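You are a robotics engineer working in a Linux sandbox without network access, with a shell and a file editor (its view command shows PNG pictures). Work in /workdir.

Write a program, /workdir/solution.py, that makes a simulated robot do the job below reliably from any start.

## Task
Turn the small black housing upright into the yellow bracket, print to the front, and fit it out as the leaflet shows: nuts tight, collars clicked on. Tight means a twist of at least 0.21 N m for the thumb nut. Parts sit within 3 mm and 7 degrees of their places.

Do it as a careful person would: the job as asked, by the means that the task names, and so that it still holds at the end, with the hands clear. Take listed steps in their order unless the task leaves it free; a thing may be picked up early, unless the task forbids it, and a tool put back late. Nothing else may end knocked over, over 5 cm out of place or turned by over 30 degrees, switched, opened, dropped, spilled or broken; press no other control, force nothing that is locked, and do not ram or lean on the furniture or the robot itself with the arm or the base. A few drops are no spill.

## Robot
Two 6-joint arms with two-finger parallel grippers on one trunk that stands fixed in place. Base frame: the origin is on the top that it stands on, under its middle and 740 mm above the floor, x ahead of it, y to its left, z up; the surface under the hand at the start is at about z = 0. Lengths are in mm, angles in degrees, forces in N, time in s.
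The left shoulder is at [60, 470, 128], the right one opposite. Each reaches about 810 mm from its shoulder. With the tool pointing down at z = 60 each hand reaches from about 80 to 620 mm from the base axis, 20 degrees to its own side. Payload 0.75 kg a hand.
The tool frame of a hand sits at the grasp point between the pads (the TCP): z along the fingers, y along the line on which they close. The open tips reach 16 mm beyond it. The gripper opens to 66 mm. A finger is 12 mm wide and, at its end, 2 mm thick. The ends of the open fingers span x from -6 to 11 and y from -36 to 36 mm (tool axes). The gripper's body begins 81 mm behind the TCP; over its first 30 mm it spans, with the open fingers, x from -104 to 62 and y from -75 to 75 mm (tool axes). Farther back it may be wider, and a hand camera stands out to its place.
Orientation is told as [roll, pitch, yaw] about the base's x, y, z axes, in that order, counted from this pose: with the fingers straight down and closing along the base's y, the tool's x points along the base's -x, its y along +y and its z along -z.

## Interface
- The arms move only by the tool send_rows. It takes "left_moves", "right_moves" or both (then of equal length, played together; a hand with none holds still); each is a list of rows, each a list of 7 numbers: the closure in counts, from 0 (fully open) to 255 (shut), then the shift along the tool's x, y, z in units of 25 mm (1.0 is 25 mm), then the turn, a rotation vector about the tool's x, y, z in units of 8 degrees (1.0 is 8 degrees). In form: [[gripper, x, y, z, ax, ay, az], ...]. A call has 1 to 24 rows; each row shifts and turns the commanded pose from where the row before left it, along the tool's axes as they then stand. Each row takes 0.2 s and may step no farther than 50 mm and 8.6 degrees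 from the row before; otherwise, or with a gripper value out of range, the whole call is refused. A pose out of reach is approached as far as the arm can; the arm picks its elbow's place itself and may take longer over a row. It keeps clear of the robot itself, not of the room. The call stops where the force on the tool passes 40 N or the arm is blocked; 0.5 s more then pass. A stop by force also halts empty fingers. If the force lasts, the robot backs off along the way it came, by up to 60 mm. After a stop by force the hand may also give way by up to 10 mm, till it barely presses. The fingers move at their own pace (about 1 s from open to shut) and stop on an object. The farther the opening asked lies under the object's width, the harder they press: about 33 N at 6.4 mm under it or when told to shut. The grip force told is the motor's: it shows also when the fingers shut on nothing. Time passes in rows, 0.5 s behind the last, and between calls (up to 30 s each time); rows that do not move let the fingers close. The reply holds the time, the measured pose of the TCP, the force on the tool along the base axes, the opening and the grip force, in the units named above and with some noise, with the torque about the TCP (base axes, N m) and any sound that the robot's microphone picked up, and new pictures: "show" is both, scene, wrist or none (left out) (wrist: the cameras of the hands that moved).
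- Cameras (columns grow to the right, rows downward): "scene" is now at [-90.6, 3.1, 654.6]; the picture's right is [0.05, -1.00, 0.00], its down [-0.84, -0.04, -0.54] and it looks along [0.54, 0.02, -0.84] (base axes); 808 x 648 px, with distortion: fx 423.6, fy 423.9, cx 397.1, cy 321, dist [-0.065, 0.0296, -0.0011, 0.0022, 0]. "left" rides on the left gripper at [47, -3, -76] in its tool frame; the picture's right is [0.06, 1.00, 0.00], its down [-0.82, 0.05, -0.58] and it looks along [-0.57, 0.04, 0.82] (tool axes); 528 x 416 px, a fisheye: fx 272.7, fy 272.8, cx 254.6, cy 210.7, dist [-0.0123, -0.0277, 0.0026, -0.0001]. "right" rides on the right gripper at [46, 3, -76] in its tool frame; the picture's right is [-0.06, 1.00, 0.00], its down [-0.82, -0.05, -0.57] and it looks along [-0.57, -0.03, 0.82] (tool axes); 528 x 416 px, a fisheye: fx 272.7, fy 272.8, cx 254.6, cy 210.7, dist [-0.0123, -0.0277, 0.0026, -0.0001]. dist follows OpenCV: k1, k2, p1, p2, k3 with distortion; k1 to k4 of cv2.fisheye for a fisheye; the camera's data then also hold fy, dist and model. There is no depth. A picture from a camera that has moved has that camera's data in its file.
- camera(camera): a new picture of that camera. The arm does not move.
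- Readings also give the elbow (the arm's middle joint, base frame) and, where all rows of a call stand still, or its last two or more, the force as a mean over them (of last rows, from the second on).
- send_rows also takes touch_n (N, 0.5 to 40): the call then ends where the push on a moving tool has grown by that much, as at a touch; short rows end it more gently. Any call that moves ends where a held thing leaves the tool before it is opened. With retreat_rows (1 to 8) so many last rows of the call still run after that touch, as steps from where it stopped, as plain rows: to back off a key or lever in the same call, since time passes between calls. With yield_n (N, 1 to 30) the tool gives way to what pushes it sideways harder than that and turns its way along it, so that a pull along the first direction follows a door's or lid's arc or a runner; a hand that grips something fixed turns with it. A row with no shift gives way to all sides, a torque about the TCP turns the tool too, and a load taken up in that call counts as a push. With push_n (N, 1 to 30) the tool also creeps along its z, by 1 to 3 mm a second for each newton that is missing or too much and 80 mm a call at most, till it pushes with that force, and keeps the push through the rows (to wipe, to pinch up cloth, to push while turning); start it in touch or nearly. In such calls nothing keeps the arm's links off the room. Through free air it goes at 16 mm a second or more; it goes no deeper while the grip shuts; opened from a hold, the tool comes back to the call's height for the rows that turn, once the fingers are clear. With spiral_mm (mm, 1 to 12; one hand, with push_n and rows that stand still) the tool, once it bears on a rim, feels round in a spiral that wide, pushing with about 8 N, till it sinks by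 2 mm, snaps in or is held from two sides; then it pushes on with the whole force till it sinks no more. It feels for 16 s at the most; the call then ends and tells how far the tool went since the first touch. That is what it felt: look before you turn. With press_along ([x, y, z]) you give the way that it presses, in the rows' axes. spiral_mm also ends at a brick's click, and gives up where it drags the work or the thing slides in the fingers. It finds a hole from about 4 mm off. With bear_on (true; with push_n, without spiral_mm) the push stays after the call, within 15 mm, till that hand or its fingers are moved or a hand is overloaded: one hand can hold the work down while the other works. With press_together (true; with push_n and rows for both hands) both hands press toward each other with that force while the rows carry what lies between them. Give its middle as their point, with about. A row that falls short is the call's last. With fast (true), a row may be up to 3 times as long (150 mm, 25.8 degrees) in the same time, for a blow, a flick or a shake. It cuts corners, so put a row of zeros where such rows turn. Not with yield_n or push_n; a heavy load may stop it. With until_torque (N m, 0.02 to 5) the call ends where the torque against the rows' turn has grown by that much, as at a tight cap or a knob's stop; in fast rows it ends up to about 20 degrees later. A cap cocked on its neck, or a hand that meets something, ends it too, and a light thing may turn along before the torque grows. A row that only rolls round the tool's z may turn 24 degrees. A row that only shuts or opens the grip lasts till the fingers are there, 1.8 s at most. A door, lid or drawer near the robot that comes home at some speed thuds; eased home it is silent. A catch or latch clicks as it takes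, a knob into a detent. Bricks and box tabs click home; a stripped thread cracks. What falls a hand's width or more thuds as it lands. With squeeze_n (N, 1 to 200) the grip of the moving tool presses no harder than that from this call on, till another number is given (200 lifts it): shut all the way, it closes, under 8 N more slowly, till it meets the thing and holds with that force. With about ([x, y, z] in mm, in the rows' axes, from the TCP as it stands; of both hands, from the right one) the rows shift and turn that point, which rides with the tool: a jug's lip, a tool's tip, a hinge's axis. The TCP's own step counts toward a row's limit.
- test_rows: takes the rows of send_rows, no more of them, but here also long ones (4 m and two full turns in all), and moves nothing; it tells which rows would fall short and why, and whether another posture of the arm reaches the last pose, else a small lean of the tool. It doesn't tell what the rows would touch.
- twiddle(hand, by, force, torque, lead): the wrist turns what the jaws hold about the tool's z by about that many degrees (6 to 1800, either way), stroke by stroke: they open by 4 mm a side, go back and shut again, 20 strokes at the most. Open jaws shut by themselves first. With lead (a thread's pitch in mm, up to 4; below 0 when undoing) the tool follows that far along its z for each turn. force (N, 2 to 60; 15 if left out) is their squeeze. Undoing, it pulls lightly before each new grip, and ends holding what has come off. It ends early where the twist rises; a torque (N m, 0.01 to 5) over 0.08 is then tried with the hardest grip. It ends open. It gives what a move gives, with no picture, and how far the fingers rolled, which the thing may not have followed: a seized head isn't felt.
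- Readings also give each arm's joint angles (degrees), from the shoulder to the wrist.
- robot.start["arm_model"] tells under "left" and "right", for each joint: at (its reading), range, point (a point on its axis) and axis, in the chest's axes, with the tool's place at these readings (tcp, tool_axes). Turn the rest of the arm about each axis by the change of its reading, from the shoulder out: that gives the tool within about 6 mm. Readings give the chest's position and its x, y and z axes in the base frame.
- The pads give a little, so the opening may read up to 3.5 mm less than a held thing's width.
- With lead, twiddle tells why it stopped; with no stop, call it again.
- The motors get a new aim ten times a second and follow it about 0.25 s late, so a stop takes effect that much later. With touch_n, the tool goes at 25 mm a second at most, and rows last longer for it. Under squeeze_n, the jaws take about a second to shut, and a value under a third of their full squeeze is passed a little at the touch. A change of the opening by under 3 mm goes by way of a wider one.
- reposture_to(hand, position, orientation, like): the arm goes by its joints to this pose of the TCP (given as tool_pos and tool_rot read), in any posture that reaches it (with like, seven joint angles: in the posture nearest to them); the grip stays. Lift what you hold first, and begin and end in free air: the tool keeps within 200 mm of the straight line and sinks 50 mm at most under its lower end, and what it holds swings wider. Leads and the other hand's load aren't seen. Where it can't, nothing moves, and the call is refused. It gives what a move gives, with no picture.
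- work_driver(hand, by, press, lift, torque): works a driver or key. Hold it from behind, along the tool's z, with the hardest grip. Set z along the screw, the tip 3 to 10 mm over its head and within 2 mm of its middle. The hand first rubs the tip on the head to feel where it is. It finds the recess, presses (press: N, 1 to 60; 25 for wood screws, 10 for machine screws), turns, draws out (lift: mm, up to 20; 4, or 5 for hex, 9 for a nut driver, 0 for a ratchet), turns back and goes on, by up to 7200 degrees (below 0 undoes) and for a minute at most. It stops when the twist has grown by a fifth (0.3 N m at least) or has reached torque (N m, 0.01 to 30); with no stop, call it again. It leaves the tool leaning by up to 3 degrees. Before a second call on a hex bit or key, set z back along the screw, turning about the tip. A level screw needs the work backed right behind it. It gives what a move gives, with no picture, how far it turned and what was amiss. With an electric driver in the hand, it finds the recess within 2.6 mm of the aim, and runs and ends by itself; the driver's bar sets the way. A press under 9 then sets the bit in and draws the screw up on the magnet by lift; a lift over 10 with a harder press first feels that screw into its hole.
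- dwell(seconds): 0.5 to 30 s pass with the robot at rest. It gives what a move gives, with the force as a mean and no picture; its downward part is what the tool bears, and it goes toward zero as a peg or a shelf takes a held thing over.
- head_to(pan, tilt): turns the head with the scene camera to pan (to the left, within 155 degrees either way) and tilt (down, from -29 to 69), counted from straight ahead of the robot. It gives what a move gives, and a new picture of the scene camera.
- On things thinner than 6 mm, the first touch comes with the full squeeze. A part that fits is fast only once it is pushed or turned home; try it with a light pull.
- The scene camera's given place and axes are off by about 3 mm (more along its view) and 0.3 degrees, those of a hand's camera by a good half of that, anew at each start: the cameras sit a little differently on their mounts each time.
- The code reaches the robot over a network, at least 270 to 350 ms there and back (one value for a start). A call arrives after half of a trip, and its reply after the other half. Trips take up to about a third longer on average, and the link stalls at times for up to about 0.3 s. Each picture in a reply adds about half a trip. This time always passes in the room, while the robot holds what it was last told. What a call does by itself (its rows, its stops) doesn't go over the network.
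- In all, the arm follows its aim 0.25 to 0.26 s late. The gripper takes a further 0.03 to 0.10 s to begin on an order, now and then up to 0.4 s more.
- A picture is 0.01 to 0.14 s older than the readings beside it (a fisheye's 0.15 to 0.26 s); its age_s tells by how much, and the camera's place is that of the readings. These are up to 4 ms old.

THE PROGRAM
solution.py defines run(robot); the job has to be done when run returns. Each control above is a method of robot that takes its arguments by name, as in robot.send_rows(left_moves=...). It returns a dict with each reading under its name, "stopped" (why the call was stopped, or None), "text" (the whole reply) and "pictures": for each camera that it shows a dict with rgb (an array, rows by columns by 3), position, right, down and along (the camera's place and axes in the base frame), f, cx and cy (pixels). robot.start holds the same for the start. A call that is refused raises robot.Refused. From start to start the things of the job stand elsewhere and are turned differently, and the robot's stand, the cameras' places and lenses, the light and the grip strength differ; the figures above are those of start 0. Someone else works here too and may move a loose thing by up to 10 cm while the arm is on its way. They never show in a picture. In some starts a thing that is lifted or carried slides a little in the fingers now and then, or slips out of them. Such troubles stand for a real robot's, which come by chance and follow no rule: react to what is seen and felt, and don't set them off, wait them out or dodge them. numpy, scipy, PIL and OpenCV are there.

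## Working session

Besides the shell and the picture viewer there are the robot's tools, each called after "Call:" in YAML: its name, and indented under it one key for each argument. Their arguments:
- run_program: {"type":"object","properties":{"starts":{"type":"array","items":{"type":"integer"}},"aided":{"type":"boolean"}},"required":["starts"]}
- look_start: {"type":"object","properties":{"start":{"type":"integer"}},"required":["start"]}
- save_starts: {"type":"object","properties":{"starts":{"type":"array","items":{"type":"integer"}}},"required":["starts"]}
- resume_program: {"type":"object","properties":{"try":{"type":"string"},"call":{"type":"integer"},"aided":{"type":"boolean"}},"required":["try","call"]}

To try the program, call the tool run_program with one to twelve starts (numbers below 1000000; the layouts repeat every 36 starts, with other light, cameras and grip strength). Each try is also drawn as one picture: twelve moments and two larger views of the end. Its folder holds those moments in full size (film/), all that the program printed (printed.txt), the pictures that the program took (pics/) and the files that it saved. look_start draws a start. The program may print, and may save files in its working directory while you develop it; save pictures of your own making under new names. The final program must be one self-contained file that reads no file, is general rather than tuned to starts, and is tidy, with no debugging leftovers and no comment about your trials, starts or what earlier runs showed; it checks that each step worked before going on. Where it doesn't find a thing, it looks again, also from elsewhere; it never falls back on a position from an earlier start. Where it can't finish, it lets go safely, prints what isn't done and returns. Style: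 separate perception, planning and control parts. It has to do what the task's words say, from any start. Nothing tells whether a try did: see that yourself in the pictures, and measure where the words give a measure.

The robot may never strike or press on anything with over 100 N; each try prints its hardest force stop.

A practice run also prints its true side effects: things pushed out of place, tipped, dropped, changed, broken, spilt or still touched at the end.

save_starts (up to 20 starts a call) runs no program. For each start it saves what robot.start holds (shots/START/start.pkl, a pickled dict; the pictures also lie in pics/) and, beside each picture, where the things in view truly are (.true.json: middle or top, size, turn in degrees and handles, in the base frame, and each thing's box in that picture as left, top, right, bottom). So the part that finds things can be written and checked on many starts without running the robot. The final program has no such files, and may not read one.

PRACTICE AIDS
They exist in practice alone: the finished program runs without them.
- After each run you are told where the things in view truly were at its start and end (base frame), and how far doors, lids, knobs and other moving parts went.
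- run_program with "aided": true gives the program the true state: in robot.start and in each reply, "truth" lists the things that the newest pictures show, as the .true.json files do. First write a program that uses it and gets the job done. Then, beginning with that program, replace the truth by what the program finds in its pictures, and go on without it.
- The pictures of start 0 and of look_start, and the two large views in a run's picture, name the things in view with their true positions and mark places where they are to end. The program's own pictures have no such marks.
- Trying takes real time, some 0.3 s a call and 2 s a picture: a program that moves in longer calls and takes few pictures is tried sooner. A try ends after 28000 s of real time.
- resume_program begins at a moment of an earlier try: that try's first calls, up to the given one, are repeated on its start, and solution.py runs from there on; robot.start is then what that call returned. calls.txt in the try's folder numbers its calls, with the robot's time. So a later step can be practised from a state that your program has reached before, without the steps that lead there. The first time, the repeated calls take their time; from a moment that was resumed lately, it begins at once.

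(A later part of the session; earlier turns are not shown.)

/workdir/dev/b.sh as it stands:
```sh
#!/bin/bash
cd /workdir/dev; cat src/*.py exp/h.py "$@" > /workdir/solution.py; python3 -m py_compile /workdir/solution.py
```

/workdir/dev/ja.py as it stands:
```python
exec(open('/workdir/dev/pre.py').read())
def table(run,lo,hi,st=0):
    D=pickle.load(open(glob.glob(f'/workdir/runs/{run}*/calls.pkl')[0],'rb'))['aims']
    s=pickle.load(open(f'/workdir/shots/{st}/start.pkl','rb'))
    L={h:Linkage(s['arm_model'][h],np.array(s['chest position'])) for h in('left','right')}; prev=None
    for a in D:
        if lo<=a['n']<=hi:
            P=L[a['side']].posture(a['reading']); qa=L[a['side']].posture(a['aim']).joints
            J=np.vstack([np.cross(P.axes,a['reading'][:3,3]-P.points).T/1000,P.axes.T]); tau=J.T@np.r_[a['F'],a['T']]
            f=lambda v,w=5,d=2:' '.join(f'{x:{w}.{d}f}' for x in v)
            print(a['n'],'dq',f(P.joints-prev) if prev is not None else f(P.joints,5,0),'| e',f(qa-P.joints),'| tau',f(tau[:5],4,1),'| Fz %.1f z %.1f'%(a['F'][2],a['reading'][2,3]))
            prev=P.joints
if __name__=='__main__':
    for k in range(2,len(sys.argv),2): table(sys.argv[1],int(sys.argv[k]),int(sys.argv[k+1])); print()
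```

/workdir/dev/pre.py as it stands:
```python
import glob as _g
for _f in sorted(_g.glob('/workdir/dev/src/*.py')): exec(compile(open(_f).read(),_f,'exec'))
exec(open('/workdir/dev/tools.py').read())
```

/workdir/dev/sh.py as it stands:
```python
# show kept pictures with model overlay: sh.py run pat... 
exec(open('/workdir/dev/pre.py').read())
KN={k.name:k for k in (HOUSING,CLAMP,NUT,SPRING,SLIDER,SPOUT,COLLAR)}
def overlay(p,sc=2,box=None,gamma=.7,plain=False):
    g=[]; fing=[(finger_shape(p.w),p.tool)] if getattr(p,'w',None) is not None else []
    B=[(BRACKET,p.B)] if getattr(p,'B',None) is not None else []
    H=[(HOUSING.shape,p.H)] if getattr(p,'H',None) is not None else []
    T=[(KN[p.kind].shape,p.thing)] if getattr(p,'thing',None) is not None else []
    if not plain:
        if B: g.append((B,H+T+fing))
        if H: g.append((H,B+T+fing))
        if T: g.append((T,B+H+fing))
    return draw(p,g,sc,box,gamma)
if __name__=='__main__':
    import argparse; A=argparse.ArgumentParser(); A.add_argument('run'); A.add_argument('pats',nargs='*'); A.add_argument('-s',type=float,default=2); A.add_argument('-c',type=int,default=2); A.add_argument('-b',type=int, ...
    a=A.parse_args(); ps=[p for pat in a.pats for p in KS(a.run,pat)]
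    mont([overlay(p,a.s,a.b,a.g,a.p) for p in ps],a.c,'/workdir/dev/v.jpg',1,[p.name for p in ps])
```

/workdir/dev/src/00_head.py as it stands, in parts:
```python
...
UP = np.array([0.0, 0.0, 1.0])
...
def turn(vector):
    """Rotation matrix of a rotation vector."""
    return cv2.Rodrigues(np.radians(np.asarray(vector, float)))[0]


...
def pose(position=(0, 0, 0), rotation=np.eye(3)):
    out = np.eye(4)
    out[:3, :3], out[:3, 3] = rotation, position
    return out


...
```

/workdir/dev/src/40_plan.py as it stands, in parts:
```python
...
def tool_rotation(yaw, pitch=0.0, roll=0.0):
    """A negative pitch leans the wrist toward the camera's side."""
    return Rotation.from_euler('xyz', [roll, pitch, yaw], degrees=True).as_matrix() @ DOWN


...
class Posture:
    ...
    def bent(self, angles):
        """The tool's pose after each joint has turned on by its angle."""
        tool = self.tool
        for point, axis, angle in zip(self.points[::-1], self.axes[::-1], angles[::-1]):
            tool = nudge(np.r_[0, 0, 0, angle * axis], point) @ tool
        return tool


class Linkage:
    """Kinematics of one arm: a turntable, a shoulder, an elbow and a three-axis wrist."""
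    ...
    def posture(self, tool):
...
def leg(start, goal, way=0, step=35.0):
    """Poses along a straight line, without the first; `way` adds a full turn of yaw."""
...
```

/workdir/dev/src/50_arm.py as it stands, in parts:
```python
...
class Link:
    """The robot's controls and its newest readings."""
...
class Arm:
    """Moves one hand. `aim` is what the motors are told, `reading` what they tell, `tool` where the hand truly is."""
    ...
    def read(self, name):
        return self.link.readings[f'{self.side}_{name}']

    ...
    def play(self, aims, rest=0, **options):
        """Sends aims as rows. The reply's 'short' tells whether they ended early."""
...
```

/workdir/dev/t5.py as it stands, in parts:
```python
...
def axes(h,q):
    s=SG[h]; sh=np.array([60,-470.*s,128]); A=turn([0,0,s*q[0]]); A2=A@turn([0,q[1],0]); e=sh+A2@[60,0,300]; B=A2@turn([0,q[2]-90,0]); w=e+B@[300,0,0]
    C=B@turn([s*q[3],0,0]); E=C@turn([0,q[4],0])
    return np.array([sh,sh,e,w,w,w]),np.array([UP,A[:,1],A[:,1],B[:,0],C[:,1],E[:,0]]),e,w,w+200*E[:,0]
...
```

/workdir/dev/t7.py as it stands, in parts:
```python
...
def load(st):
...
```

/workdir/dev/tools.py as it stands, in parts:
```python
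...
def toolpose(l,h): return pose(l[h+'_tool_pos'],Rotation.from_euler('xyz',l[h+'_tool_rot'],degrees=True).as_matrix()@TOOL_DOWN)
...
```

View /workdir/start0/pics/000_scene.png

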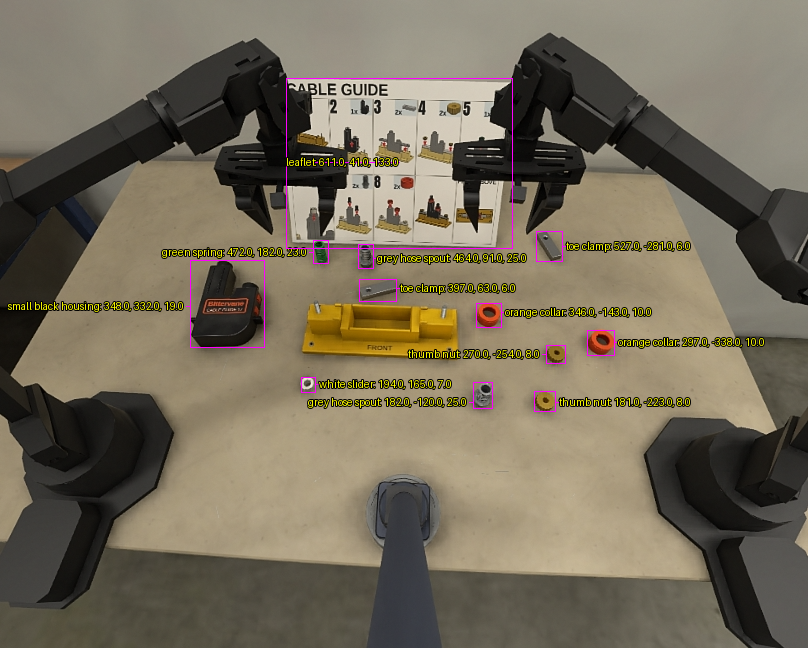

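```bash
cd /workdir/dev; python3 ja.py 015 160 180 198 216; grep -n -E "^\[(16[0-9]|17[0-9]|180|19[89]|20[0-9]|21[0-6])\]" ../runs/015_start0/log.txt | cut -c1-170
```

```text
160 dq   -58    22    59    -1    98     4 | e  0.06  0.05 -0.07  0.00  0.13  0.25 | tau  0.0 -0.3 -1.1 -0.0 -0.9 | Fz 1.6 z 230.8
162 dq -0.24  0.08 -0.06  0.03  0.48 -0.14 | e  0.04  1.66 -0.75 -0.02  0.59  0.06 | tau  0.2 -0.2  0.3  0.0  0.4 | Fz -0.2 z 230.5
163 dq  0.14  0.89  0.71 -0.12 -0.39  0.13 | e  0.07  0.59  0.50  0.06 -0.45  0.08 | tau  0.0 -0.3 -0.3  0.0 -0.0 | Fz 1.1 z 219.6
164 dq  0.01 -0.02 -0.08  0.02  0.40  0.01 | e -0.01  0.02  0.08 -0.02 -0.40 -0.01 | tau  0.2  0.6  0.9  0.1  0.5 | Fz -2.0 z 220.2
166 dq  0.02  0.04  0.62 -0.03 -1.07 -0.27 | e -0.17 -1.43  0.74  0.33 -0.49 -0.00 | tau  0.3 -0.2 -1.6  0.1 -1.3 | Fz 1.7 z 216.6
167 dq -0.01 -0.27  0.48  0.21 -0.12  0.02 | e -0.07 -0.66 -0.13 -0.06  0.37 -0.17 | tau -0.4  0.0 -1.3 -0.2 -1.1 | Fz 1.1 z 216.3
168 dq -0.00 -0.10  0.17 -0.21 -0.15 -0.03 | e -0.08 -0.83  0.19 -0.09 -0.24 -0.16 | tau  0.1  0.3 -0.4  0.0 -0.5 | Fz 0.0 z 216.3
169 dq  0.00  0.01 -0.09 -0.00  0.08 -0.00 | e -0.08 -0.94  0.45 -0.03 -0.49 -0.14 | tau  0.2  0.9  0.7  0.1  0.1 | Fz -2.0 z 216.7
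170 dq -0.06 -0.03  0.06 -0.03 -0.63  0.05 | e -0.01 -0.96  0.77  0.02 -0.13 -0.19 | tau  0.4  0.1 -1.0  0.2 -0.9 | Fz 0.9 z 216.6
171 dq  0.01 -0.04  0.70  0.01 -0.56  0.02 | e -0.02 -0.97  0.53  0.33  0.25 -0.17 | tau  0.3 -0.3 -1.5  0.1 -1.1 | Fz 2.0 z 213.3
172 dq -0.01 -0.14  0.66  0.21 -0.43 -0.08 | e -0.01 -0.87  0.33  0.12  0.27 -0.10 | tau  0.1 -0.1 -1.3  0.0 -1.0 | Fz 1.4 z 211.0
173 dq  0.01 -0.07  0.16 -0.01 -0.18  0.02 | e -0.02 -0.84  0.63  0.12  0.04 -0.12 | tau -0.3 -0.5 -1.7 -0.2 -1.2 | Fz 2.4 z 210.8
174 dq -0.02 -0.28  0.55  0.09 -0.47 -0.01 | e  0.01 -0.60  0.53  0.02  0.11 -0.13 | tau  0.2 -1.3 -2.1  0.1 -1.0 | Fz 4.0 z 210.2
175 dq -0.05 -0.17  0.21  0.01  0.16 -0.06 | e  0.06 -0.43  0.32 -0.26  0.31 -0.05 | tau  0.2 -0.1 -0.5  0.1 -0.4 | Fz 0.3 z 210.5
176 dq  0.01 -0.02  0.18 -0.20 -0.06 -0.21 | e  0.05 -0.41  0.13 -0.06  0.37  0.20 | tau -0.3 -0.6 -1.7 -0.1 -1.1 | Fz 2.5 z 209.7
177 dq -0.11 -0.18 -0.03 -0.00  0.21 -0.01 | e  0.16 -0.23  0.16 -0.06  0.16  0.25 | tau  0.1  1.0  1.0  0.1  0.2 | Fz -2.7 z 211.3
178 dq  0.05  0.02  0.35  0.00 -0.37  0.06 | e  0.11 -0.25 -0.19 -0.06  0.53  0.21 | tau -0.1  1.1  0.8 -0.0  0.0 | Fz -2.7 z 209.3
179 dq -0.01 -0.02 -0.13 -0.01  0.06 -0.01 | e  0.01  0.02  0.13  0.01 -0.06  0.01 | tau -0.4  0.2  0.7 -0.1  0.4 | Fz -0.9 z 210.2

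198 dq    65    33    48    -2    86     3 | e  0.04  0.02 -0.22 -0.42  0.13  0.07 | tau  0.2 -0.7 -1.4  0.1 -1.0 | Fz 2.1 z 195.4
200 dq -0.03 -0.13  0.95  0.11 -0.13 -0.32 | e -0.01  1.36 -0.69 -0.23  0.70  0.00 | tau  0.2 -0.6 -0.9  0.0 -0.6 | Fz 1.2 z 191.1
201 dq -0.01  0.24 -0.05 -0.15  0.03  0.30 | e  0.01  0.90  0.87 -0.15 -0.82  0.06 | tau -0.2  0.7  1.1 -0.1  0.8 | Fz -1.6 z 189.1
202 dq  0.03  0.07  0.00 -0.01 -0.17  0.03 | e -0.03 -0.07 -0.00  0.01  0.17 -0.03 | tau  0.5  0.1 -0.7  0.1 -0.7 | Fz 0.3 z 188.5
204 dq  0.02  0.04  1.19 -0.01 -1.33  0.06 | e  0.02  0.11 -0.12  0.02  0.43 -0.29 | tau  0.2 -0.6 -1.4  0.0 -1.0 | Fz 1.7 z 182.0
205 dq  0.02 -0.10  0.28  0.14  0.51 -0.01 | e  0.01  0.23  0.08 -0.10 -0.13 -0.14 | tau  0.1  0.6  0.6  0.1  0.2 | Fz -1.4 z 180.9
206 dq -0.02  0.00 -0.08 -0.21 -0.52 -0.09 | e  0.04  0.11  0.44 -0.09 -0.21 -0.04 | tau  0.1  0.2  0.4  0.0  0.4 | Fz -0.4 z 181.7
207 dq  0.04  0.05 -0.10 -0.02 -0.15  0.04 | e -0.01  0.06  0.46  0.12  0.06 -0.19 | tau -0.2 -0.5 -0.6 -0.1 -0.3 | Fz 1.2 z 181.9
208 dq -0.02 -0.07  0.64  0.21 -0.48 -0.03 | e  0.04 -0.58  0.23 -0.15  0.05 -0.09 | tau  0.2  0.1 -1.1  0.0 -1.2 | Fz 0.5 z 179.1
209 dq -0.02 -0.04  0.01  0.09  0.12  0.06 | e  0.06 -1.04  0.71 -0.24 -0.50 -0.12 | tau -0.0  0.5  0.0 -0.0 -0.3 | Fz -0.9 z 179.3
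210 dq -0.00 -0.17  0.15 -0.01 -0.08 -0.00 | e  0.06 -0.93  1.05 -0.23 -0.85 -0.08 | tau -0.0  0.6  0.1 -0.0 -0.2 | Fz -1.0 z 180.1
211 dq  0.02 -0.46  0.72 -0.01 -0.25  0.03 | e  0.04 -0.45  0.32 -0.12 -0.24 -0.11 | tau  0.0  1.2  1.2  0.0  0.4 | Fz -2.6 z 180.5
212 dq -0.01 -0.02 -0.26 -0.03  0.08  0.08 | e  0.05 -0.41  0.57 -0.09 -0.32 -0.20 | tau  0.3  0.3  0.2  0.1 -0.0 | Fz -0.7 z 182.2
213 dq  0.03 -0.11  0.25 -0.16 -0.44 -0.23 | e  0.02 -0.29  0.31  0.07  0.12  0.03 | tau  0.2  0.5  0.4  0.1  0.0 | Fz -1.2 z 182.1
214 dq -0.02 -0.07  0.02  0.21  0.04 -0.04 | e  0.04 -0.20  0.28 -0.14  0.08  0.08 | tau -0.2  0.6  0.5 -0.1  0.1 | Fz -1.3 z 182.6
215 dq -0.04 -0.04 -0.17  0.11  0.20 -0.06 | e  0.04  0.04  0.17 -0.11 -0.20  0.06 | tau -0.2  1.3  1.3 -0.0  0.5 | Fz -2.8 z 183.8

70:[161] localise 0.96 166 [-1.4 -1.4  2.4  0.2 -0.3 -0. ]
71:[161] load 0.52 47 [ 1.3 -0.2  1.4 -0.3 -1.5 -0. ]
72:[161] housing 0.51 137 [ 0.1  0.2 -0.  -0.   0.  -0. ]
73:[163] hover [ 0.3  0.2  2.  -0.4 -0.3  0. ]
74:[165] localise 0.95 198 [-0.6 -0.4  0.7  0.  -0.2 -0. ]
75:[165] load 0.72 45 [ 1.4 -0.2  1.  -0.2 -1.4  0. ]
76:[165] housing 0.48 118 [ 0.2  0.3 -0.   0.1 -0.1  0.2]
77:[166] hover [-0.5  0.6  1.9 -0.3 -0.4 -0.2]
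78:[169] steered [ 0.6 -0.7 -9.2]
79:[169] CHECKPOINT slider_over
80:[170] feel 9.1 lag 1.9 [-0.   1.5] F [3.5, -3.8, 0.9]
81:[171] feel 5.8 lag 0.6 [-0.   1.3] F [3.7, -4.7, 2.0]
82:[172] feel 3.6 lag 0.3 [-0.3  0.3] F [3.2, -4.6, 1.4]
83:[173] feel 3.4 lag 2.1 [-0.4  0.4] F [2.8, -5.7, 2.4]
84:[174] feel 2.8 lag 3.5 [-0.4  0. ] F [3.4, -4.6, 4.0]
85:[175] wiggle 1.0 -0.3 [-0.5 -0.2  3.8] F [1.2, -1.1, 0.3]
86:[176] wiggle 1.8 0.5 [-1.4 -0.2  3.1] F [2.6, -5.4, 2.5]
87:[177] wiggle 2.6 -1.1 [-2.5  0.1  4.6] F [-0.7, 1.3, -2.7]
88:[178] wiggle 3.4 0.9 [-2.   0.1  2.7] F [-0.5, 0.5, -2.7]
89:[178] LEFT 2.775543668932073
90:[180] localise 0.96 171 [-0.6 -0.1  0.6 -0.  -0.1  0. ]
91:[180] load 0.69 16 [ 3.5 -0.3  5.4 -0.2 -3.  -0. ]
92:[180] CHECKPOINT slider_down
101:[199] localise 0.96 128 [ 0.1  2.1  0.5 -0.5  0.1  0.3]
102:[199] load 0.75 102 [ 0.6  0.1  0.5  0.1 -1.1 -0. ]
103:[199] housing 0.4 170 [-0.  -0.3  0.   0.1 -0.2 -0.2]
104:[201] hover [ 0.1  0.7 -1.5  0.2 -0.1  0.1]
105:[203] localise 0.96 134 [ 0.1  1.4  0.4 -0.3  0.1 -0. ]
106:[203] load 0.71 103 [ 0.6  0.1  0.5  0.2 -1.1 -0. ]
107:[203] housing 0.37 161 [ 0.1 -0.3 -0.1  0.1 -0.3 -0.2]
108:[204] hover [-0.4 -0.7  2.7 -0.1  0.   0.1]
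109:[207] steered [ -0.6  -1.  -16.2]
110:[207] CHECKPOINT short_spout_over
111:[208] feel 13.5 lag -0.6 [ 0.1 -1. ] F [2.4, 5.6, 0.5]
112:[209] feel 13.7 lag 1.6 [ 0.6 -0.6] F [0.5, 1.1, -0.9]
113:[210] feel 14.5 lag 4.4 [ 0.6 -0.4] F [0.5, 1.1, -1.0]
114:[211] wiggle 1.0 -0.4 [-1.7 -1.3  4.7] F [-1.0, -1.9, -2.6]
115:[212] wiggle 1.8 -2.1 [-1.2 -0.9  6.4] F [-0.6, 0.0, -0.7]
116:[213] wiggle 2.6 -1.9 [-0.4 -0.2  6.3] F [-0.6, -0.3, -1.2]
117:[214] wiggle 3.4 -2.4 [-1.2 -0.2  6.8] F [0.0, -0.9, -1.3]
118:[214] LEFT 14.450871364746178
119:[216] localise 0.94 135 [ 0.   0.6  0.2 -0.2  0.1 -0. ]
120:[216] load 0.72 102 [ 0.6  0.1  0.5  0.2 -1.1 -0. ]
121:[216] CHECKPOINT short_spout_down
```

```bash
cd /workdir/dev; cat > t16.py <<'E'
exec(open('/workdir/dev/pre.py').read())
s=pickle.load(open('/workdir/shots/0/start.pkl','rb'))
L={h:Linkage(s['arm_model'][h],np.array(s['chest position'])) for h in('left','right')}
C=[c for c in pickle.load(open('/workdir/runs/011_start0/calls.pkl','rb'))['calls'] if c[0]<=72]+pickle.load(open('/workdir/runs/015_start0/calls.pkl','rb'))['calls']
cmd={h:toolpose(s,h) for h in L}; R=[]
for n,name,k,r in C:
    if name!='send_rows': continue
    for h in L:
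        if h+'_moves' not in k: continue
        for row in k[h+'_moves']: cmd[h]=cmd[h]@pose(np.array(row[1:4])*25,turn(np.array(row[4:])*8))
        rd=toolpose(r,h)
        if r['stopped'] or 'reach' in r['text']: print(n,r['stopped']); cmd[h]=rd
        P=L[h].posture(rd); e=L[h].posture(cmd[h]).joints-P.joints
        J=np.vstack([np.cross(P.axes,rd[:3,3]-P.points).T/1000,P.axes.T]); tau=J.T@np.r_[r[h+'_force'],r[h+'_torque']]
        _,sh,el,wr=P.points[:4]; tcp=rd[:3,3]
        g=[sum(np.cross(p-P.points[j],-w*UP)@P.axes[j]/1000 for p,w,l in(((sh+el)/2,8,1),((el+wr)/2,8,2),(wr+.35*(tcp-wr),9,4)) if j<=l) for j in range(6)]
        R.append((n,h=='left',*P.joints,*e,*tau,*g,r['t']))
R=np.array(R); np.save('/tmp/R.npy',R)
for j in range(6):
    A=np.c_[R[:,8+j],R[:,20+j],np.ones(len(R))]; x,*_=np.linalg.lstsq(A,R[:,14+j],rcond=None); print(j,x,np.std(A@x-R[:,14+j]).round(2),np.std(R[:,14+j]).round(2),'e',R[:,8+j].mean().round(2),R[:,8+j].std().round(2))
f=lambda v,w=5,d=2:' '.join(f'{x:{w}.{d}f}' for x in v)
for a,b in zip(R,R[1:]):
    if 160<=b[0]<=180 or 198<=b[0]<=212: print(int(b[0]),'dq',f(b[2:8]-a[2:8]),'| e',f(b[8:14]),'| tau',f(b[14:19],4,1),'dt %.1f'%(b[-1]-a[-1]))
E
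python3 t16.py
```

```text
0 [-0.23  0.   -0.01] 0.28 0.29 e 0.11 0.24
1 [-0.39 -0.05  0.3 ] 0.84 0.9 e -0.26 0.86
2 [-1.46 -0.07  0.25] 0.81 1.01 e -0.01 0.42
3 [-0.06  0.2  -0.01] 0.13 0.14 e 0.0 0.43
4 [ 0.03  0.14 -0.03] 0.58 0.59 e -0.11 0.31
5 [-0.01  0.    0.  ] 0.02 0.02 e 0.08 0.34
160 dq -0.06 -0.05  0.07 -0.00 -0.13 -0.25 | e  0.14 -0.77  0.25 -0.33  0.03  0.11 | tau  0.0 -0.3 -1.1 -0.0 -0.9 dt 1.1
162 dq -0.24  0.08 -0.06  0.03  0.48 -0.14 | e  0.12  0.83 -0.42 -0.36  0.48 -0.08 | tau  0.2 -0.2  0.3  0.0  0.4 dt 2.6
163 dq  0.14  0.89  0.71 -0.12 -0.39  0.13 | e  0.28  0.47  0.48 -0.30 -0.16  0.05 | tau  0.0 -0.3 -0.3  0.0 -0.0 dt 1.3
164 dq  0.01 -0.02 -0.08  0.02  0.40  0.01 | e  0.22 -0.45  0.19 -0.29 -0.37 -0.06 | tau  0.2  0.6  0.9  0.1  0.5 dt 1.1
166 dq  0.02  0.04  0.62 -0.03 -1.07 -0.27 | e  0.06 -1.90  0.85  0.06 -0.46 -0.06 | tau  0.3 -0.2 -1.6  0.1 -1.3 dt 2.5
167 dq -0.01 -0.27  0.48  0.21 -0.12  0.02 | e  0.07 -1.62  0.36 -0.14  0.09 -0.07 | tau -0.4  0.0 -1.3 -0.2 -1.1 dt 1.3
168 dq -0.00 -0.10  0.17 -0.21 -0.15 -0.03 | e  0.07 -1.51  0.19 -0.37 -0.24 -0.07 | tau  0.1  0.3 -0.4  0.0 -0.5 dt 1.3
169 dq  0.00  0.01 -0.09 -0.00  0.08 -0.00 | e  0.07 -1.52  0.28 -0.29 -0.56 -0.05 | tau  0.2  0.9  0.7  0.1  0.1 dt 1.3
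170 dq -0.06 -0.03  0.06 -0.03 -0.63  0.05 | e  0.14 -1.55  0.69 -0.20 -0.50 -0.09 | tau  0.4  0.1 -1.0  0.2 -0.9 dt 1.5
171 dq  0.01 -0.04  0.70  0.01 -0.56  0.02 | e  0.13 -1.55  0.45  0.11 -0.12 -0.07 | tau  0.3 -0.3 -1.5  0.1 -1.1 dt 1.4
172 dq -0.01 -0.14  0.66  0.21 -0.43 -0.08 | e  0.15 -1.45  0.25 -0.11 -0.10 -0.00 | tau  0.1 -0.1 -1.3  0.0 -1.0 dt 1.3
173 dq  0.01 -0.07  0.16 -0.01 -0.18  0.02 | e  0.13 -1.41  0.54 -0.10 -0.33 -0.03 | tau -0.3 -0.5 -1.7 -0.2 -1.2 dt 1.4
174 dq -0.02 -0.28  0.55  0.09 -0.47 -0.01 | e  0.16 -1.17  0.44 -0.20 -0.26 -0.03 | tau  0.2 -1.3 -2.1  0.1 -1.0 dt 1.4
175 dq -0.05 -0.17  0.21  0.01  0.16 -0.06 | e  0.21 -1.00  0.23 -0.48 -0.06  0.05 | tau  0.2 -0.1 -0.5  0.1 -0.4 dt 4.1
176 dq  0.01 -0.02  0.18 -0.20 -0.06 -0.21 | e  0.20 -0.98  0.04 -0.28  0.00  0.30 | tau -0.3 -0.6 -1.7 -0.1 -1.1 dt 4.3
177 dq -0.11 -0.18 -0.03 -0.00  0.21 -0.01 | e  0.31 -0.80  0.07 -0.28 -0.21  0.35 | tau  0.1  1.0  1.0  0.1  0.2 dt 4.2
178 dq  0.05  0.02  0.35  0.00 -0.37  0.06 | e  0.26 -0.82 -0.29 -0.28  0.16  0.31 | tau -0.1  1.1  0.8 -0.0  0.0 dt 4.2
179 dq -0.01 -0.02 -0.13 -0.01  0.06 -0.01 | e  0.16 -0.54  0.03 -0.21 -0.42  0.11 | tau -0.4  0.2  0.7 -0.1  0.4 dt 1.1
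198 dq -0.04 -0.02  0.22  0.42 -0.13 -0.07 | e -0.04 -0.92  0.33  0.10 -0.28  0.17 | tau  0.2 -0.7 -1.4  0.1 -1.0 dt 1.1
200 dq -0.03 -0.13  0.95  0.11 -0.13 -0.32 | e -0.08  0.44 -0.16  0.29  0.31  0.10 | tau  0.2 -0.6 -0.9  0.0 -0.6 dt 2.4
201 dq -0.01  0.24 -0.05 -0.15  0.03  0.30 | e -0.04  0.33  0.50  0.21 -0.69  0.32 | tau -0.2  0.7  1.1 -0.1  0.8 dt 1.3
202 dq  0.03  0.07  0.00 -0.01 -0.17  0.03 | e -0.07 -0.78  0.19  0.36 -0.36  0.13 | tau  0.5  0.1 -0.7  0.1 -0.7 dt 1.1
204 dq  0.02  0.04  1.19 -0.01 -1.33  0.06 | e -0.01 -0.58  0.04  0.37 -0.09 -0.13 | tau  0.2 -0.6 -1.4  0.0 -1.0 dt 2.4
205 dq  0.02 -0.10  0.28  0.14  0.51 -0.01 | e -0.03 -0.49 -0.24  0.27 -0.04 -0.13 | tau  0.1  0.6  0.6  0.1  0.2 dt 1.4
206 dq -0.02  0.00 -0.08 -0.21 -0.52 -0.09 | e -0.01 -0.51 -0.16  0.15 -0.43 -0.02 | tau  0.1  0.2  0.4  0.0  0.4 dt 1.4
207 dq  0.04  0.05 -0.10 -0.02 -0.15  0.04 | e -0.04 -0.57 -0.06  0.42 -0.19 -0.08 | tau -0.2 -0.5 -0.6 -0.1 -0.3 dt 1.3
208 dq -0.02 -0.07  0.64  0.21 -0.48 -0.03 | e -0.03 -1.27 -0.17  0.27 -0.02 -0.03 | tau  0.2  0.1 -1.1  0.0 -1.2 dt 1.5
209 dq -0.02 -0.04  0.01  0.09  0.12  0.06 | e -0.01 -1.73  0.32  0.18 -0.59 -0.06 | tau -0.0  0.5  0.0 -0.0 -0.3 dt 1.3
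210 dq -0.00 -0.17  0.15 -0.01 -0.08 -0.00 | e -0.01 -1.62  0.66  0.18 -0.93 -0.02 | tau -0.0  0.6  0.1 -0.0 -0.2 dt 1.4
211 dq  0.02 -0.46  0.72 -0.01 -0.25  0.03 | e -0.03 -1.14 -0.07  0.29 -0.33 -0.06 | tau  0.0  1.2  1.2  0.0  0.4 dt 4.2
212 dq -0.01 -0.02 -0.26 -0.03  0.08  0.08 | e -0.02 -1.10  0.18  0.32 -0.41 -0.14 | tau  0.3  0.3  0.2  0.1 -0.0 dt 4.1
```

```bash
cd /workdir/dev; cat > exp/x10.py <<'E'
def experiment(robot):
    link = Link(robot); a = Arm(link, 'right'); start = a.reading
    base = pose([290, -130, 230], tool_rotation(50))
    a.play(leg(start, base), rest=3)
    P = a.linkage.posture(base); R = []
    off = np.zeros(6)
    def to(j, d, rest=0):
        off[j] += d
        r = a.play([P.bent(off)], rest=rest)
        R.append((j, off.copy(), a.linkage.posture(a.reading).joints - P.joints, a.read('joint angles'), a.read('force'), a.read('torque'), a.reading, r['t']))
    for j, step in ((4, .1), (3, .1), (0, .06), (2, .16), (1, .25)):
        for d in [1] * 8 + [-1] * 16 + [1] * 12 + [0, 0, -4, 0]: to(j, d * step)
    pickle.dump(R, open('stairs.pkl', 'wb'))
E
./b.sh exp/x10.py
```

```text
(no output)
```

Call:
run_program:
  starts: [0,2]
  aided: true

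```text
start 0: the program ran to its end; ended at 226 s after 201 calls; force stops 0; side effects: none; picture: runs/016_start0/film.png
truly, at the start (base frame, mm): small black housing middle [348.0, 332.0, 19.0], turned -86.0 degrees; green spring middle [472.0, 182.0, 23.0], turned 52.0 degrees; white slider middle [194.0, 165.0, 7.0], turned -53.0 degrees; toe clamp middle [397.0, 63.0, 6.0], turned 110.0 degrees; grey hose spout middle [182.0, -120.0, 25.0], turned -46.0 degrees; toe clamp middle [527.0, -281.0, 6.0], turned 19.0 degrees; grey hose spout middle [464.0, 91.0, 25.0], turned 99.0 degrees; thumb nut middle [181.0, -223.0, 8.0], turned 100.0 degrees; orange collar middle [346.0, -143.0, 10.0], turned -87.0 degrees; thumb nut middle [270.0, -254.0, 8.0], turned 48.0 degrees; orange collar middle [297.0, -338.0, 10.0], turned -133.0 degrees; leaflet middle [611.0, 41.0, 133.0], turned -89.0 degrees
truly, at the end (base frame, mm): small black housing middle [348.0, 332.0, 19.0], turned -86.0 degrees; green spring middle [472.0, 182.0, 23.0], turned 52.0 degrees; white slider middle [194.0, 165.0, 7.0], turned -53.0 degrees; toe clamp middle [397.0, 63.0, 6.0], turned 110.0 degrees; grey hose spout middle [182.0, -120.0, 25.0], turned -46.0 degrees; toe clamp middle [527.0, -281.0, 6.0], turned 19.0 degrees; grey hose spout middle [464.0, 91.0, 25.0], turned 99.0 degrees; thumb nut middle [181.0, -223.0, 8.0], turned 100.0 degrees; orange collar middle [346.0, -143.0, 10.0], turned -87.0 degrees; thumb nut middle [270.0, -254.0, 8.0], turned 48.0 degrees; orange collar middle [297.0, -338.0, 10.0], turned -133.0 degrees; leaflet middle [611.0, 41.0, 133.0], turned -89.0 degrees

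start 2: the program ran to its end; ended at 223 s after 201 calls; force stops 0; side effects: none; picture: runs/016_start2/film.png
truly, at the start (base frame, mm): small black housing middle [366.0, 197.0, 19.0], turned -104.0 degrees; green spring middle [367.0, 346.0, 23.0], turned -147.0 degrees; white slider middle [414.0, 321.0, 7.0], turned -152.0 degrees; toe clamp middle [465.0, -112.0, 6.0], turned 115.0 degrees; grey hose spout middle [377.0, -326.0, 25.0], turned 126.0 degrees; toe clamp middle [436.0, -18.0, 6.0], turned -142.0 degrees; grey hose spout middle [60.0, -116.0, 25.0], turned -38.0 degrees; thumb nut middle [147.0, -377.0, 8.0], turned -175.0 degrees; orange collar middle [464.0, -354.0, 10.0], turned -89.0 degrees; thumb nut middle [243.0, -347.0, 8.0], turned 145.0 degrees; orange collar middle [351.0, -403.0, 10.0], turned -104.0 degrees; leaflet middle [658.0, 23.0, 133.0], turned -88.0 degrees
truly, at the end (base frame, mm): small black housing middle [366.0, 197.0, 19.0], turned -104.0 degrees; green spring middle [367.0, 346.0, 23.0], turned -147.0 degrees; white slider middle [414.0, 321.0, 7.0], turned -152.0 degrees; toe clamp middle [465.0, -112.0, 6.0], turned 115.0 degrees; grey hose spout middle [377.0, -326.0, 25.0], turned 126.0 degrees; toe clamp middle [436.0, -18.0, 6.0], turned -142.0 degrees; grey hose spout middle [60.0, -116.0, 25.0], turned -38.0 degrees; thumb nut middle [147.0, -377.0, 8.0], turned -175.0 degrees; orange collar middle [464.0, -354.0, 10.0], turned -89.0 degrees; thumb nut middle [243.0, -347.0, 8.0], turned 145.0 degrees; orange collar middle [351.0, -403.0, 10.0], turned -104.0 degrees; leaflet middle [658.0, 23.0, 133.0], turned -88.0 degrees
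```

```bash
cd /workdir/dev; cat > t17.py <<'E'
exec(open('/workdir/dev/pre.py').read())
try:
    import matplotlib; print('mpl')
except Exception as e: print(e)
ims=[]
for st in (0,2):
    R=pickle.load(open(f'/workdir/runs/016_start{st}/stairs.pkl','rb'))
    for j in (0,1,2,3,4):
        r=[x for x in R if x[0]==j]; c=np.array([x[1][j] for x in r]); q=np.array([x[2][j] for x in r]); c=c-c[0]
        im=np.full((330,330,3),255,'uint8'); S=140/np.ptp(c)*2*.95; o=lambda a,b:(int(165+(a-(c.max()+c.min())/2)*S),int(165-(b-q.mean())*S))
        for k in range(len(c)):
            cv2.circle(im,o(c[k],q[k]),3,(0,0,255) if k<8 else (255,0,0) if k<24 else (0,140,0),-1)
            if k: cv2.line(im,o(c[k-1],q[k-1]),o(c[k],q[k]),(90,90,90))
        cv2.putText(im,f'st{st} j{j+1} span {np.ptp(c):.2f}',(5,15),0,.5,(0,0,0)); ims.append(im)
    print(np.array(R[5][6]).round(4)[:3], R[5][3])
cv2.imwrite('v.jpg',np.vstack([np.hstack(ims[:5]),np.hstack(ims[5:])]))
E
python3 t17.py
```

```text
No module named 'matplotlib'
[[  -0.65   -0.76   -0.01  290.9 ]
 [  -0.76    0.65   -0.01 -129.3 ]
 [   0.02   -0.     -1.    224.9 ]] [55.8, 10.9, 0.0, 76.5, 0.0, 93.6, 6.1]
[[  -0.64   -0.77    0.    288.7 ]
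 [  -0.77    0.64   -0.   -132.1 ]
 [   0.     -0.01   -1.    231.2 ]] [56.0, 9.6, 0.0, 77.1, -0.2, 93.4, 6.0]
```

View /workdir/dev/v.jpg

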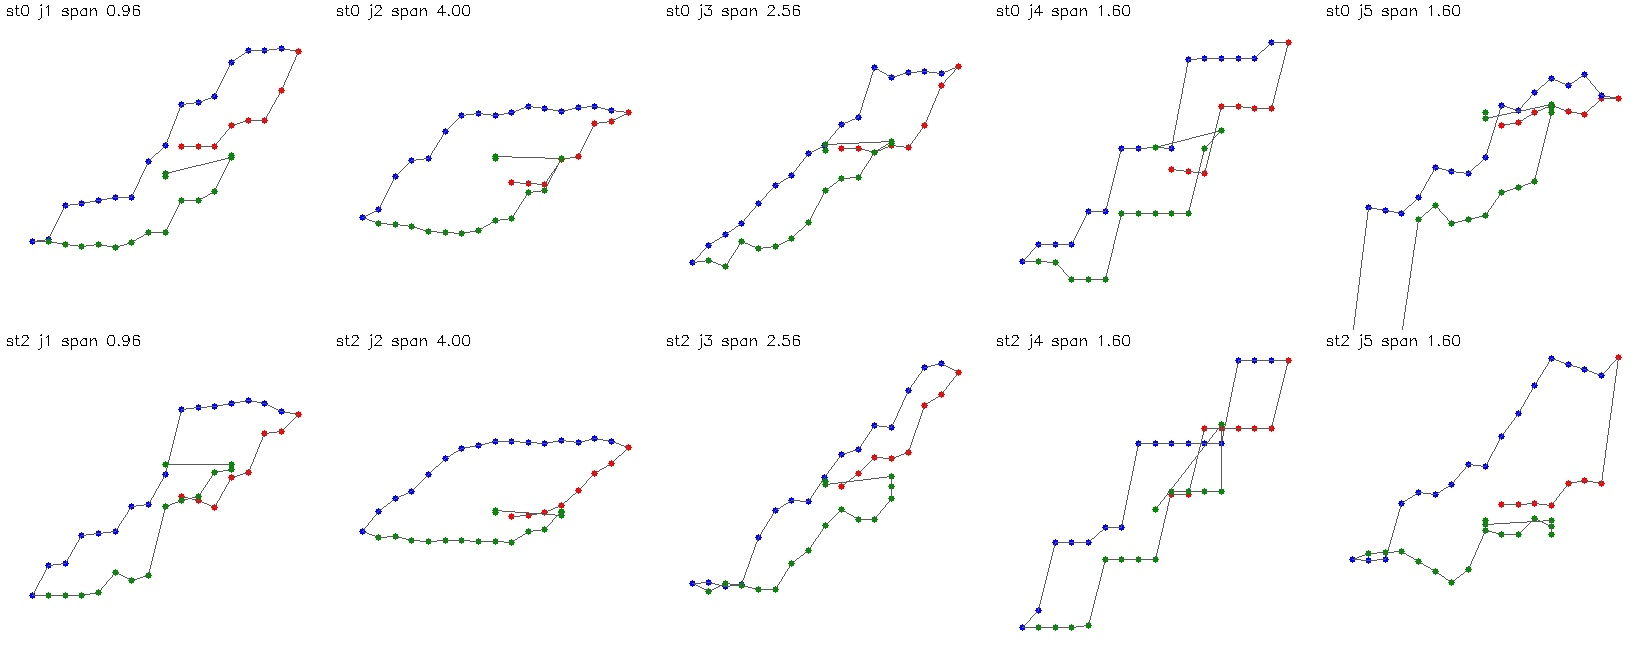

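```bash
cd /workdir/dev; cat > t17b.py <<'E'
exec(open('/workdir/dev/pre.py').read())
f=lambda v,w=5,d=2:' '.join(f'{x:{w}.{d}f}' for x in v)
R=pickle.load(open(f'/workdir/runs/016_start0/stairs.pkl','rb'))
for x in R[:64]: print(x[0],'%5.2f'%x[1][x[0]],'|',f(x[2]),'|',f(np.array(x[3])[[0,1,3,4,5,6]],5,1),'|',f(x[6][:3,3]-[290,-130,230],4,1))
E
python3 t17b.py
```

```text
4  0.10 | -0.13  1.01 -0.30  0.01  0.29  0.27 |  55.8  11.1  76.4   0.0  93.6   6.1 |  1.7  0.9 -5.7
4  0.20 | -0.12  0.96 -0.26  0.01  0.31  0.18 |  55.8  11.1  76.4   0.0  93.6   6.1 |  1.5  0.7 -5.5
4  0.30 | -0.12  0.96 -0.32  0.01  0.37  0.18 |  55.8  11.0  76.4   0.0  93.6   6.1 |  1.5  0.7 -5.2
4  0.40 | -0.08  0.97 -0.38  0.01  0.41  0.22 |  55.8  11.0  76.4   0.0  93.6   6.1 |  1.3  0.9 -5.0
4  0.50 | -0.07  0.93 -0.30  0.01  0.38  0.23 |  55.8  11.0  76.4   0.0  93.6   6.1 |  1.1  0.8 -5.1
4  0.60 | -0.05  0.89 -0.25  0.01  0.36  0.25 |  55.8  10.9  76.5   0.0  93.6   6.1 |  0.9  0.7 -5.1
4  0.70 | -0.11  0.83 -0.08  0.03  0.46  0.19 |  55.8  10.8  76.7   0.0  93.6   6.1 |  0.6 -0.3 -5.5
4  0.80 | -0.11  0.78 -0.03  0.03  0.46  0.19 |  55.8  10.8  76.8   0.0  93.6   6.1 |  0.5 -0.5 -5.4
4  0.70 | -0.10  0.77 -0.04  0.03  0.47  0.20 |  55.8  10.8  76.8   0.0  93.7   6.1 |  0.4 -0.5 -5.3
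4  0.60 | -0.09  0.70  0.00  0.04  0.60  0.21 |  55.8  10.8  76.8   0.0  93.8   6.1 | -0.1 -1.0 -5.0
4  0.50 | -0.08  0.63  0.04  0.03  0.53  0.22 |  55.8  10.7  76.7   0.0  93.8   6.1 | -0.1 -1.0 -4.7
4  0.40 | -0.08  0.63 -0.00  0.03  0.57  0.22 |  55.8  10.7  76.7   0.0  93.8   6.1 | -0.1 -1.0 -4.5
4  0.30 | -0.09  0.58  0.04  0.02  0.49  0.21 |  55.8  10.7  76.7   0.0  93.8   6.1 |  0.0 -1.0 -4.3
4  0.20 |  0.04  0.61 -0.06 -0.20  0.38  0.33 |  56.0  10.7  76.6  -0.2  93.7   6.2 |  0.3 -0.3 -4.0
4  0.10 |  0.05  0.62 -0.11 -0.20  0.41  0.33 |  56.0  10.7  76.6  -0.2  93.6   6.2 |  0.3 -0.2 -3.9
4  0.00 |  0.02  0.54 -0.04 -0.03  0.10  0.31 |  55.9  10.7  76.6   0.0  93.4   6.1 |  0.4  0.6 -3.7
4 -0.10 | -0.05  0.52 -0.02  0.05  0.00  0.25 |  55.9  10.6  76.7   0.1  93.3   6.1 |  0.7  0.7 -3.6
4 -0.20 | -0.07  0.51 -0.04  0.05  0.02  0.23 |  55.8  10.6  76.7   0.1  93.3   6.1 |  0.8  0.6 -3.5
4 -0.30 | -0.07  0.51 -0.06  0.05  0.04  0.23 |  55.8  10.6  76.7   0.1  93.3   6.1 |  0.8  0.6 -3.4
4 -0.40 | -0.12  0.59 -0.14 -0.07 -0.14  0.18 |  55.8  10.6  76.7  -0.1  93.1   6.1 |  2.0  1.0 -3.5
4 -0.50 | -0.07  0.52 -0.07 -0.18 -0.23  0.22 |  55.8  10.6  76.7  -0.1  93.1   6.1 |  2.0  1.0 -3.4
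4 -0.60 | -0.05  0.51 -0.07 -0.18 -0.22  0.24 |  55.8  10.6  76.7  -0.1  93.0   6.1 |  1.9  1.0 -3.3
4 -0.70 | -0.05  0.51 -0.09 -0.18 -0.20  0.24 |  55.9  10.5  76.7  -0.1  93.0   6.1 |  1.9  1.0 -3.2
4 -0.80 | -0.05  0.49  0.15 -0.14 -1.03  0.25 |  55.9  10.5  76.9  -0.1  92.2   6.1 |  2.9  2.8 -4.3
4 -0.70 | -0.05  0.47  0.13 -0.14 -0.99  0.24 |  55.9  10.5  76.9  -0.1  92.2   6.1 |  2.9  2.7 -4.1
4 -0.60 | -0.05  0.45  0.17 -0.14 -1.01  0.24 |  55.9  10.5  76.9  -0.1  92.2   6.1 |  2.8  2.6 -4.1
4 -0.50 | -0.05  0.42  0.21 -0.14 -1.02  0.25 |  55.9  10.5  76.9  -0.1  92.2   6.1 |  2.7  2.5 -4.1
4 -0.40 | -0.07  0.39  0.19 -0.07 -0.27  0.22 |  55.8  10.4  77.0   0.0  93.0   6.1 |  1.2  0.4 -3.8
4 -0.30 | -0.09  0.40  0.10 -0.07 -0.19  0.21 |  55.8  10.4  76.9   0.0  93.0   6.1 |  1.3  0.4 -3.4
4 -0.20 | -0.06  0.34  0.17 -0.08 -0.30  0.23 |  55.8  10.4  76.9   0.0  93.0   6.1 |  1.2  0.5 -3.3
4 -0.10 | -0.11  0.33  0.14  0.02 -0.27  0.19 |  55.8  10.4  76.9   0.0  93.0   6.1 |  1.2  0.5 -3.1
4 -0.00 | -0.11  0.33  0.12  0.02 -0.25  0.19 |  55.8  10.4  76.9   0.0  93.0   6.1 |  1.2  0.5 -3.0
4  0.10 | -0.03  0.31  0.12 -0.07 -0.11  0.16 |  55.9  10.4  76.8  -0.1  93.2   6.1 |  0.7  0.2 -2.8
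4  0.20 |  0.02  0.31  0.09 -0.17 -0.08  0.21 |  55.9  10.4  76.8  -0.1  93.2   6.1 |  0.7  0.2 -2.7
4  0.30 |  0.03  0.31  0.06 -0.17 -0.05  0.22 |  55.9  10.4  76.8  -0.1  93.2   6.1 |  0.6  0.2 -2.5
4  0.40 | -0.01  0.28  0.06 -0.02  0.37  0.19 |  55.9  10.3  76.8  -0.1  93.6   6.1 | -0.4 -0.9 -2.3
4  0.40 | -0.02  0.27  0.04 -0.02  0.40  0.18 |  55.9  10.3  76.8   0.0  93.6   6.1 | -0.4 -1.0 -2.1
4  0.40 | -0.02  0.27  0.02 -0.02  0.42  0.18 |  55.9  10.3  76.8   0.0  93.6   6.1 | -0.4 -1.0 -2.0
4  0.00 | -0.01  0.20  0.07 -0.04  0.33  0.18 |  55.9  10.3  76.7   0.0  93.7   6.1 | -0.4 -1.0 -1.8
4  0.00 |  0.01  0.25 -0.02 -0.04  0.37  0.21 |  55.9  10.3  76.7   0.0  93.6   6.1 | -0.4 -0.7 -1.7
3  0.10 |  0.02  0.27 -0.08 -0.04  0.42  0.21 |  55.9  10.3  76.7   0.0  93.6   6.1 | -0.4 -0.6 -1.5
3  0.20 |  0.02  0.23 -0.07 -0.05  0.34  0.21 |  55.9  10.3  76.6   0.0  93.6   6.1 | -0.3 -0.5 -1.3
3  0.30 |  0.00  0.23 -0.10 -0.06  0.28  0.20 |  55.9  10.3  76.6   0.0  93.5   6.1 |  0.0 -0.3 -1.1
3  0.40 | -0.01  0.27 -0.17  0.34  0.27  0.21 |  55.9  10.3  76.6   0.3  93.5   6.1 | -0.9  0.7 -1.0
3  0.50 |  0.00  0.28 -0.22  0.34  0.30  0.22 |  55.9  10.3  76.6   0.4  93.5   6.1 | -0.9  0.8 -0.9
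3  0.60 |  0.01  0.23 -0.16  0.33  0.20  0.23 |  55.9  10.3  76.6   0.4  93.5   6.1 | -0.9  0.9 -0.8
3  0.70 |  0.03  0.22 -0.15  0.33  0.19  0.24 |  55.9  10.3  76.6   0.4  93.5   6.1 | -1.0  0.9 -0.8
3  0.80 | -0.01  0.20 -0.08  0.73  0.10  0.23 |  55.9  10.3  76.6   0.7  93.4   6.1 | -1.9  1.6 -1.0
3  0.70 | -0.01  0.20 -0.08  0.73  0.10  0.23 |  55.9  10.3  76.6   0.7  93.4   6.1 | -1.9  1.6 -1.0
3  0.60 | -0.03  0.21 -0.09  0.63  0.12  0.21 |  55.9  10.3  76.6   0.7  93.4   6.1 | -1.5  1.3 -1.0
3  0.50 | -0.03  0.21 -0.11  0.63  0.14  0.21 |  55.9  10.3  76.6   0.6  93.4   6.1 | -1.5  1.3 -0.9
3  0.40 | -0.03  0.21 -0.13  0.63  0.16  0.21 |  55.9  10.3  76.6   0.6  93.4   6.1 | -1.5  1.3 -0.8
3  0.30 | -0.09  0.20 -0.21  0.63  0.25  0.15 |  55.8  10.2  76.6   0.6  93.4   6.1 | -1.2  1.0 -0.3
3  0.20 | -0.10  0.21 -0.25  0.63  0.27  0.14 |  55.8  10.2  76.6   0.6  93.4   6.1 | -1.1  1.0 -0.2
3  0.10 | -0.08  0.16 -0.12  0.09 -0.15  0.22 |  55.8  10.2  76.6   0.1  93.1   6.1 |  0.9  0.8 -0.5
3  0.00 | -0.08  0.21 -0.18  0.10 -0.05  0.23 |  55.8  10.2  76.6   0.1  93.1   6.1 |  0.8  0.8 -0.6
3 -0.10 | -0.08  0.13 -0.06  0.09 -0.18  0.22 |  55.8  10.2  76.6   0.1  93.1   6.1 |  0.8  0.7 -0.6
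3 -0.20 | -0.08  0.13 -0.08  0.09 -0.16  0.22 |  55.8  10.2  76.6   0.1  93.1   6.1 |  0.8  0.7 -0.5
3 -0.30 | -0.08  0.13 -0.08 -0.29  0.08  0.21 |  55.9  10.2  76.6  -0.3  93.3   6.1 |  1.4 -0.7 -0.5
3 -0.40 | -0.06  0.14 -0.11 -0.29  0.11  0.13 |  55.9  10.2  76.6  -0.3  93.4   6.1 |  1.3 -0.6 -0.4
3 -0.50 | -0.02  0.14 -0.11 -0.49  0.13  0.15 |  55.9  10.2  76.6  -0.5  93.4   6.1 |  1.6 -0.9 -0.4
3 -0.60 | -0.01  0.12 -0.07 -0.49  0.10  0.17 |  55.9  10.2  76.6  -0.5  93.3   6.1 |  1.5 -0.9 -0.5
3 -0.70 | -0.03  0.12 -0.09 -0.49  0.12  0.15 |  55.9  10.2  76.6  -0.5  93.4   6.1 |  1.6 -1.0 -0.4
3 -0.80 | -0.06  0.16 -0.16 -0.59  0.16  0.20 |  55.9  10.2  76.6  -0.6  93.3   6.1 |  2.2 -1.2 -0.3
```

```bash
cd /workdir/dev; python3 sh.py 015 0161_load 0165_load 0180_load 0203_load -s 3.5 -c 2 -b 150 130 370 330 -p -g 0.55
```

```text
(no output)
```

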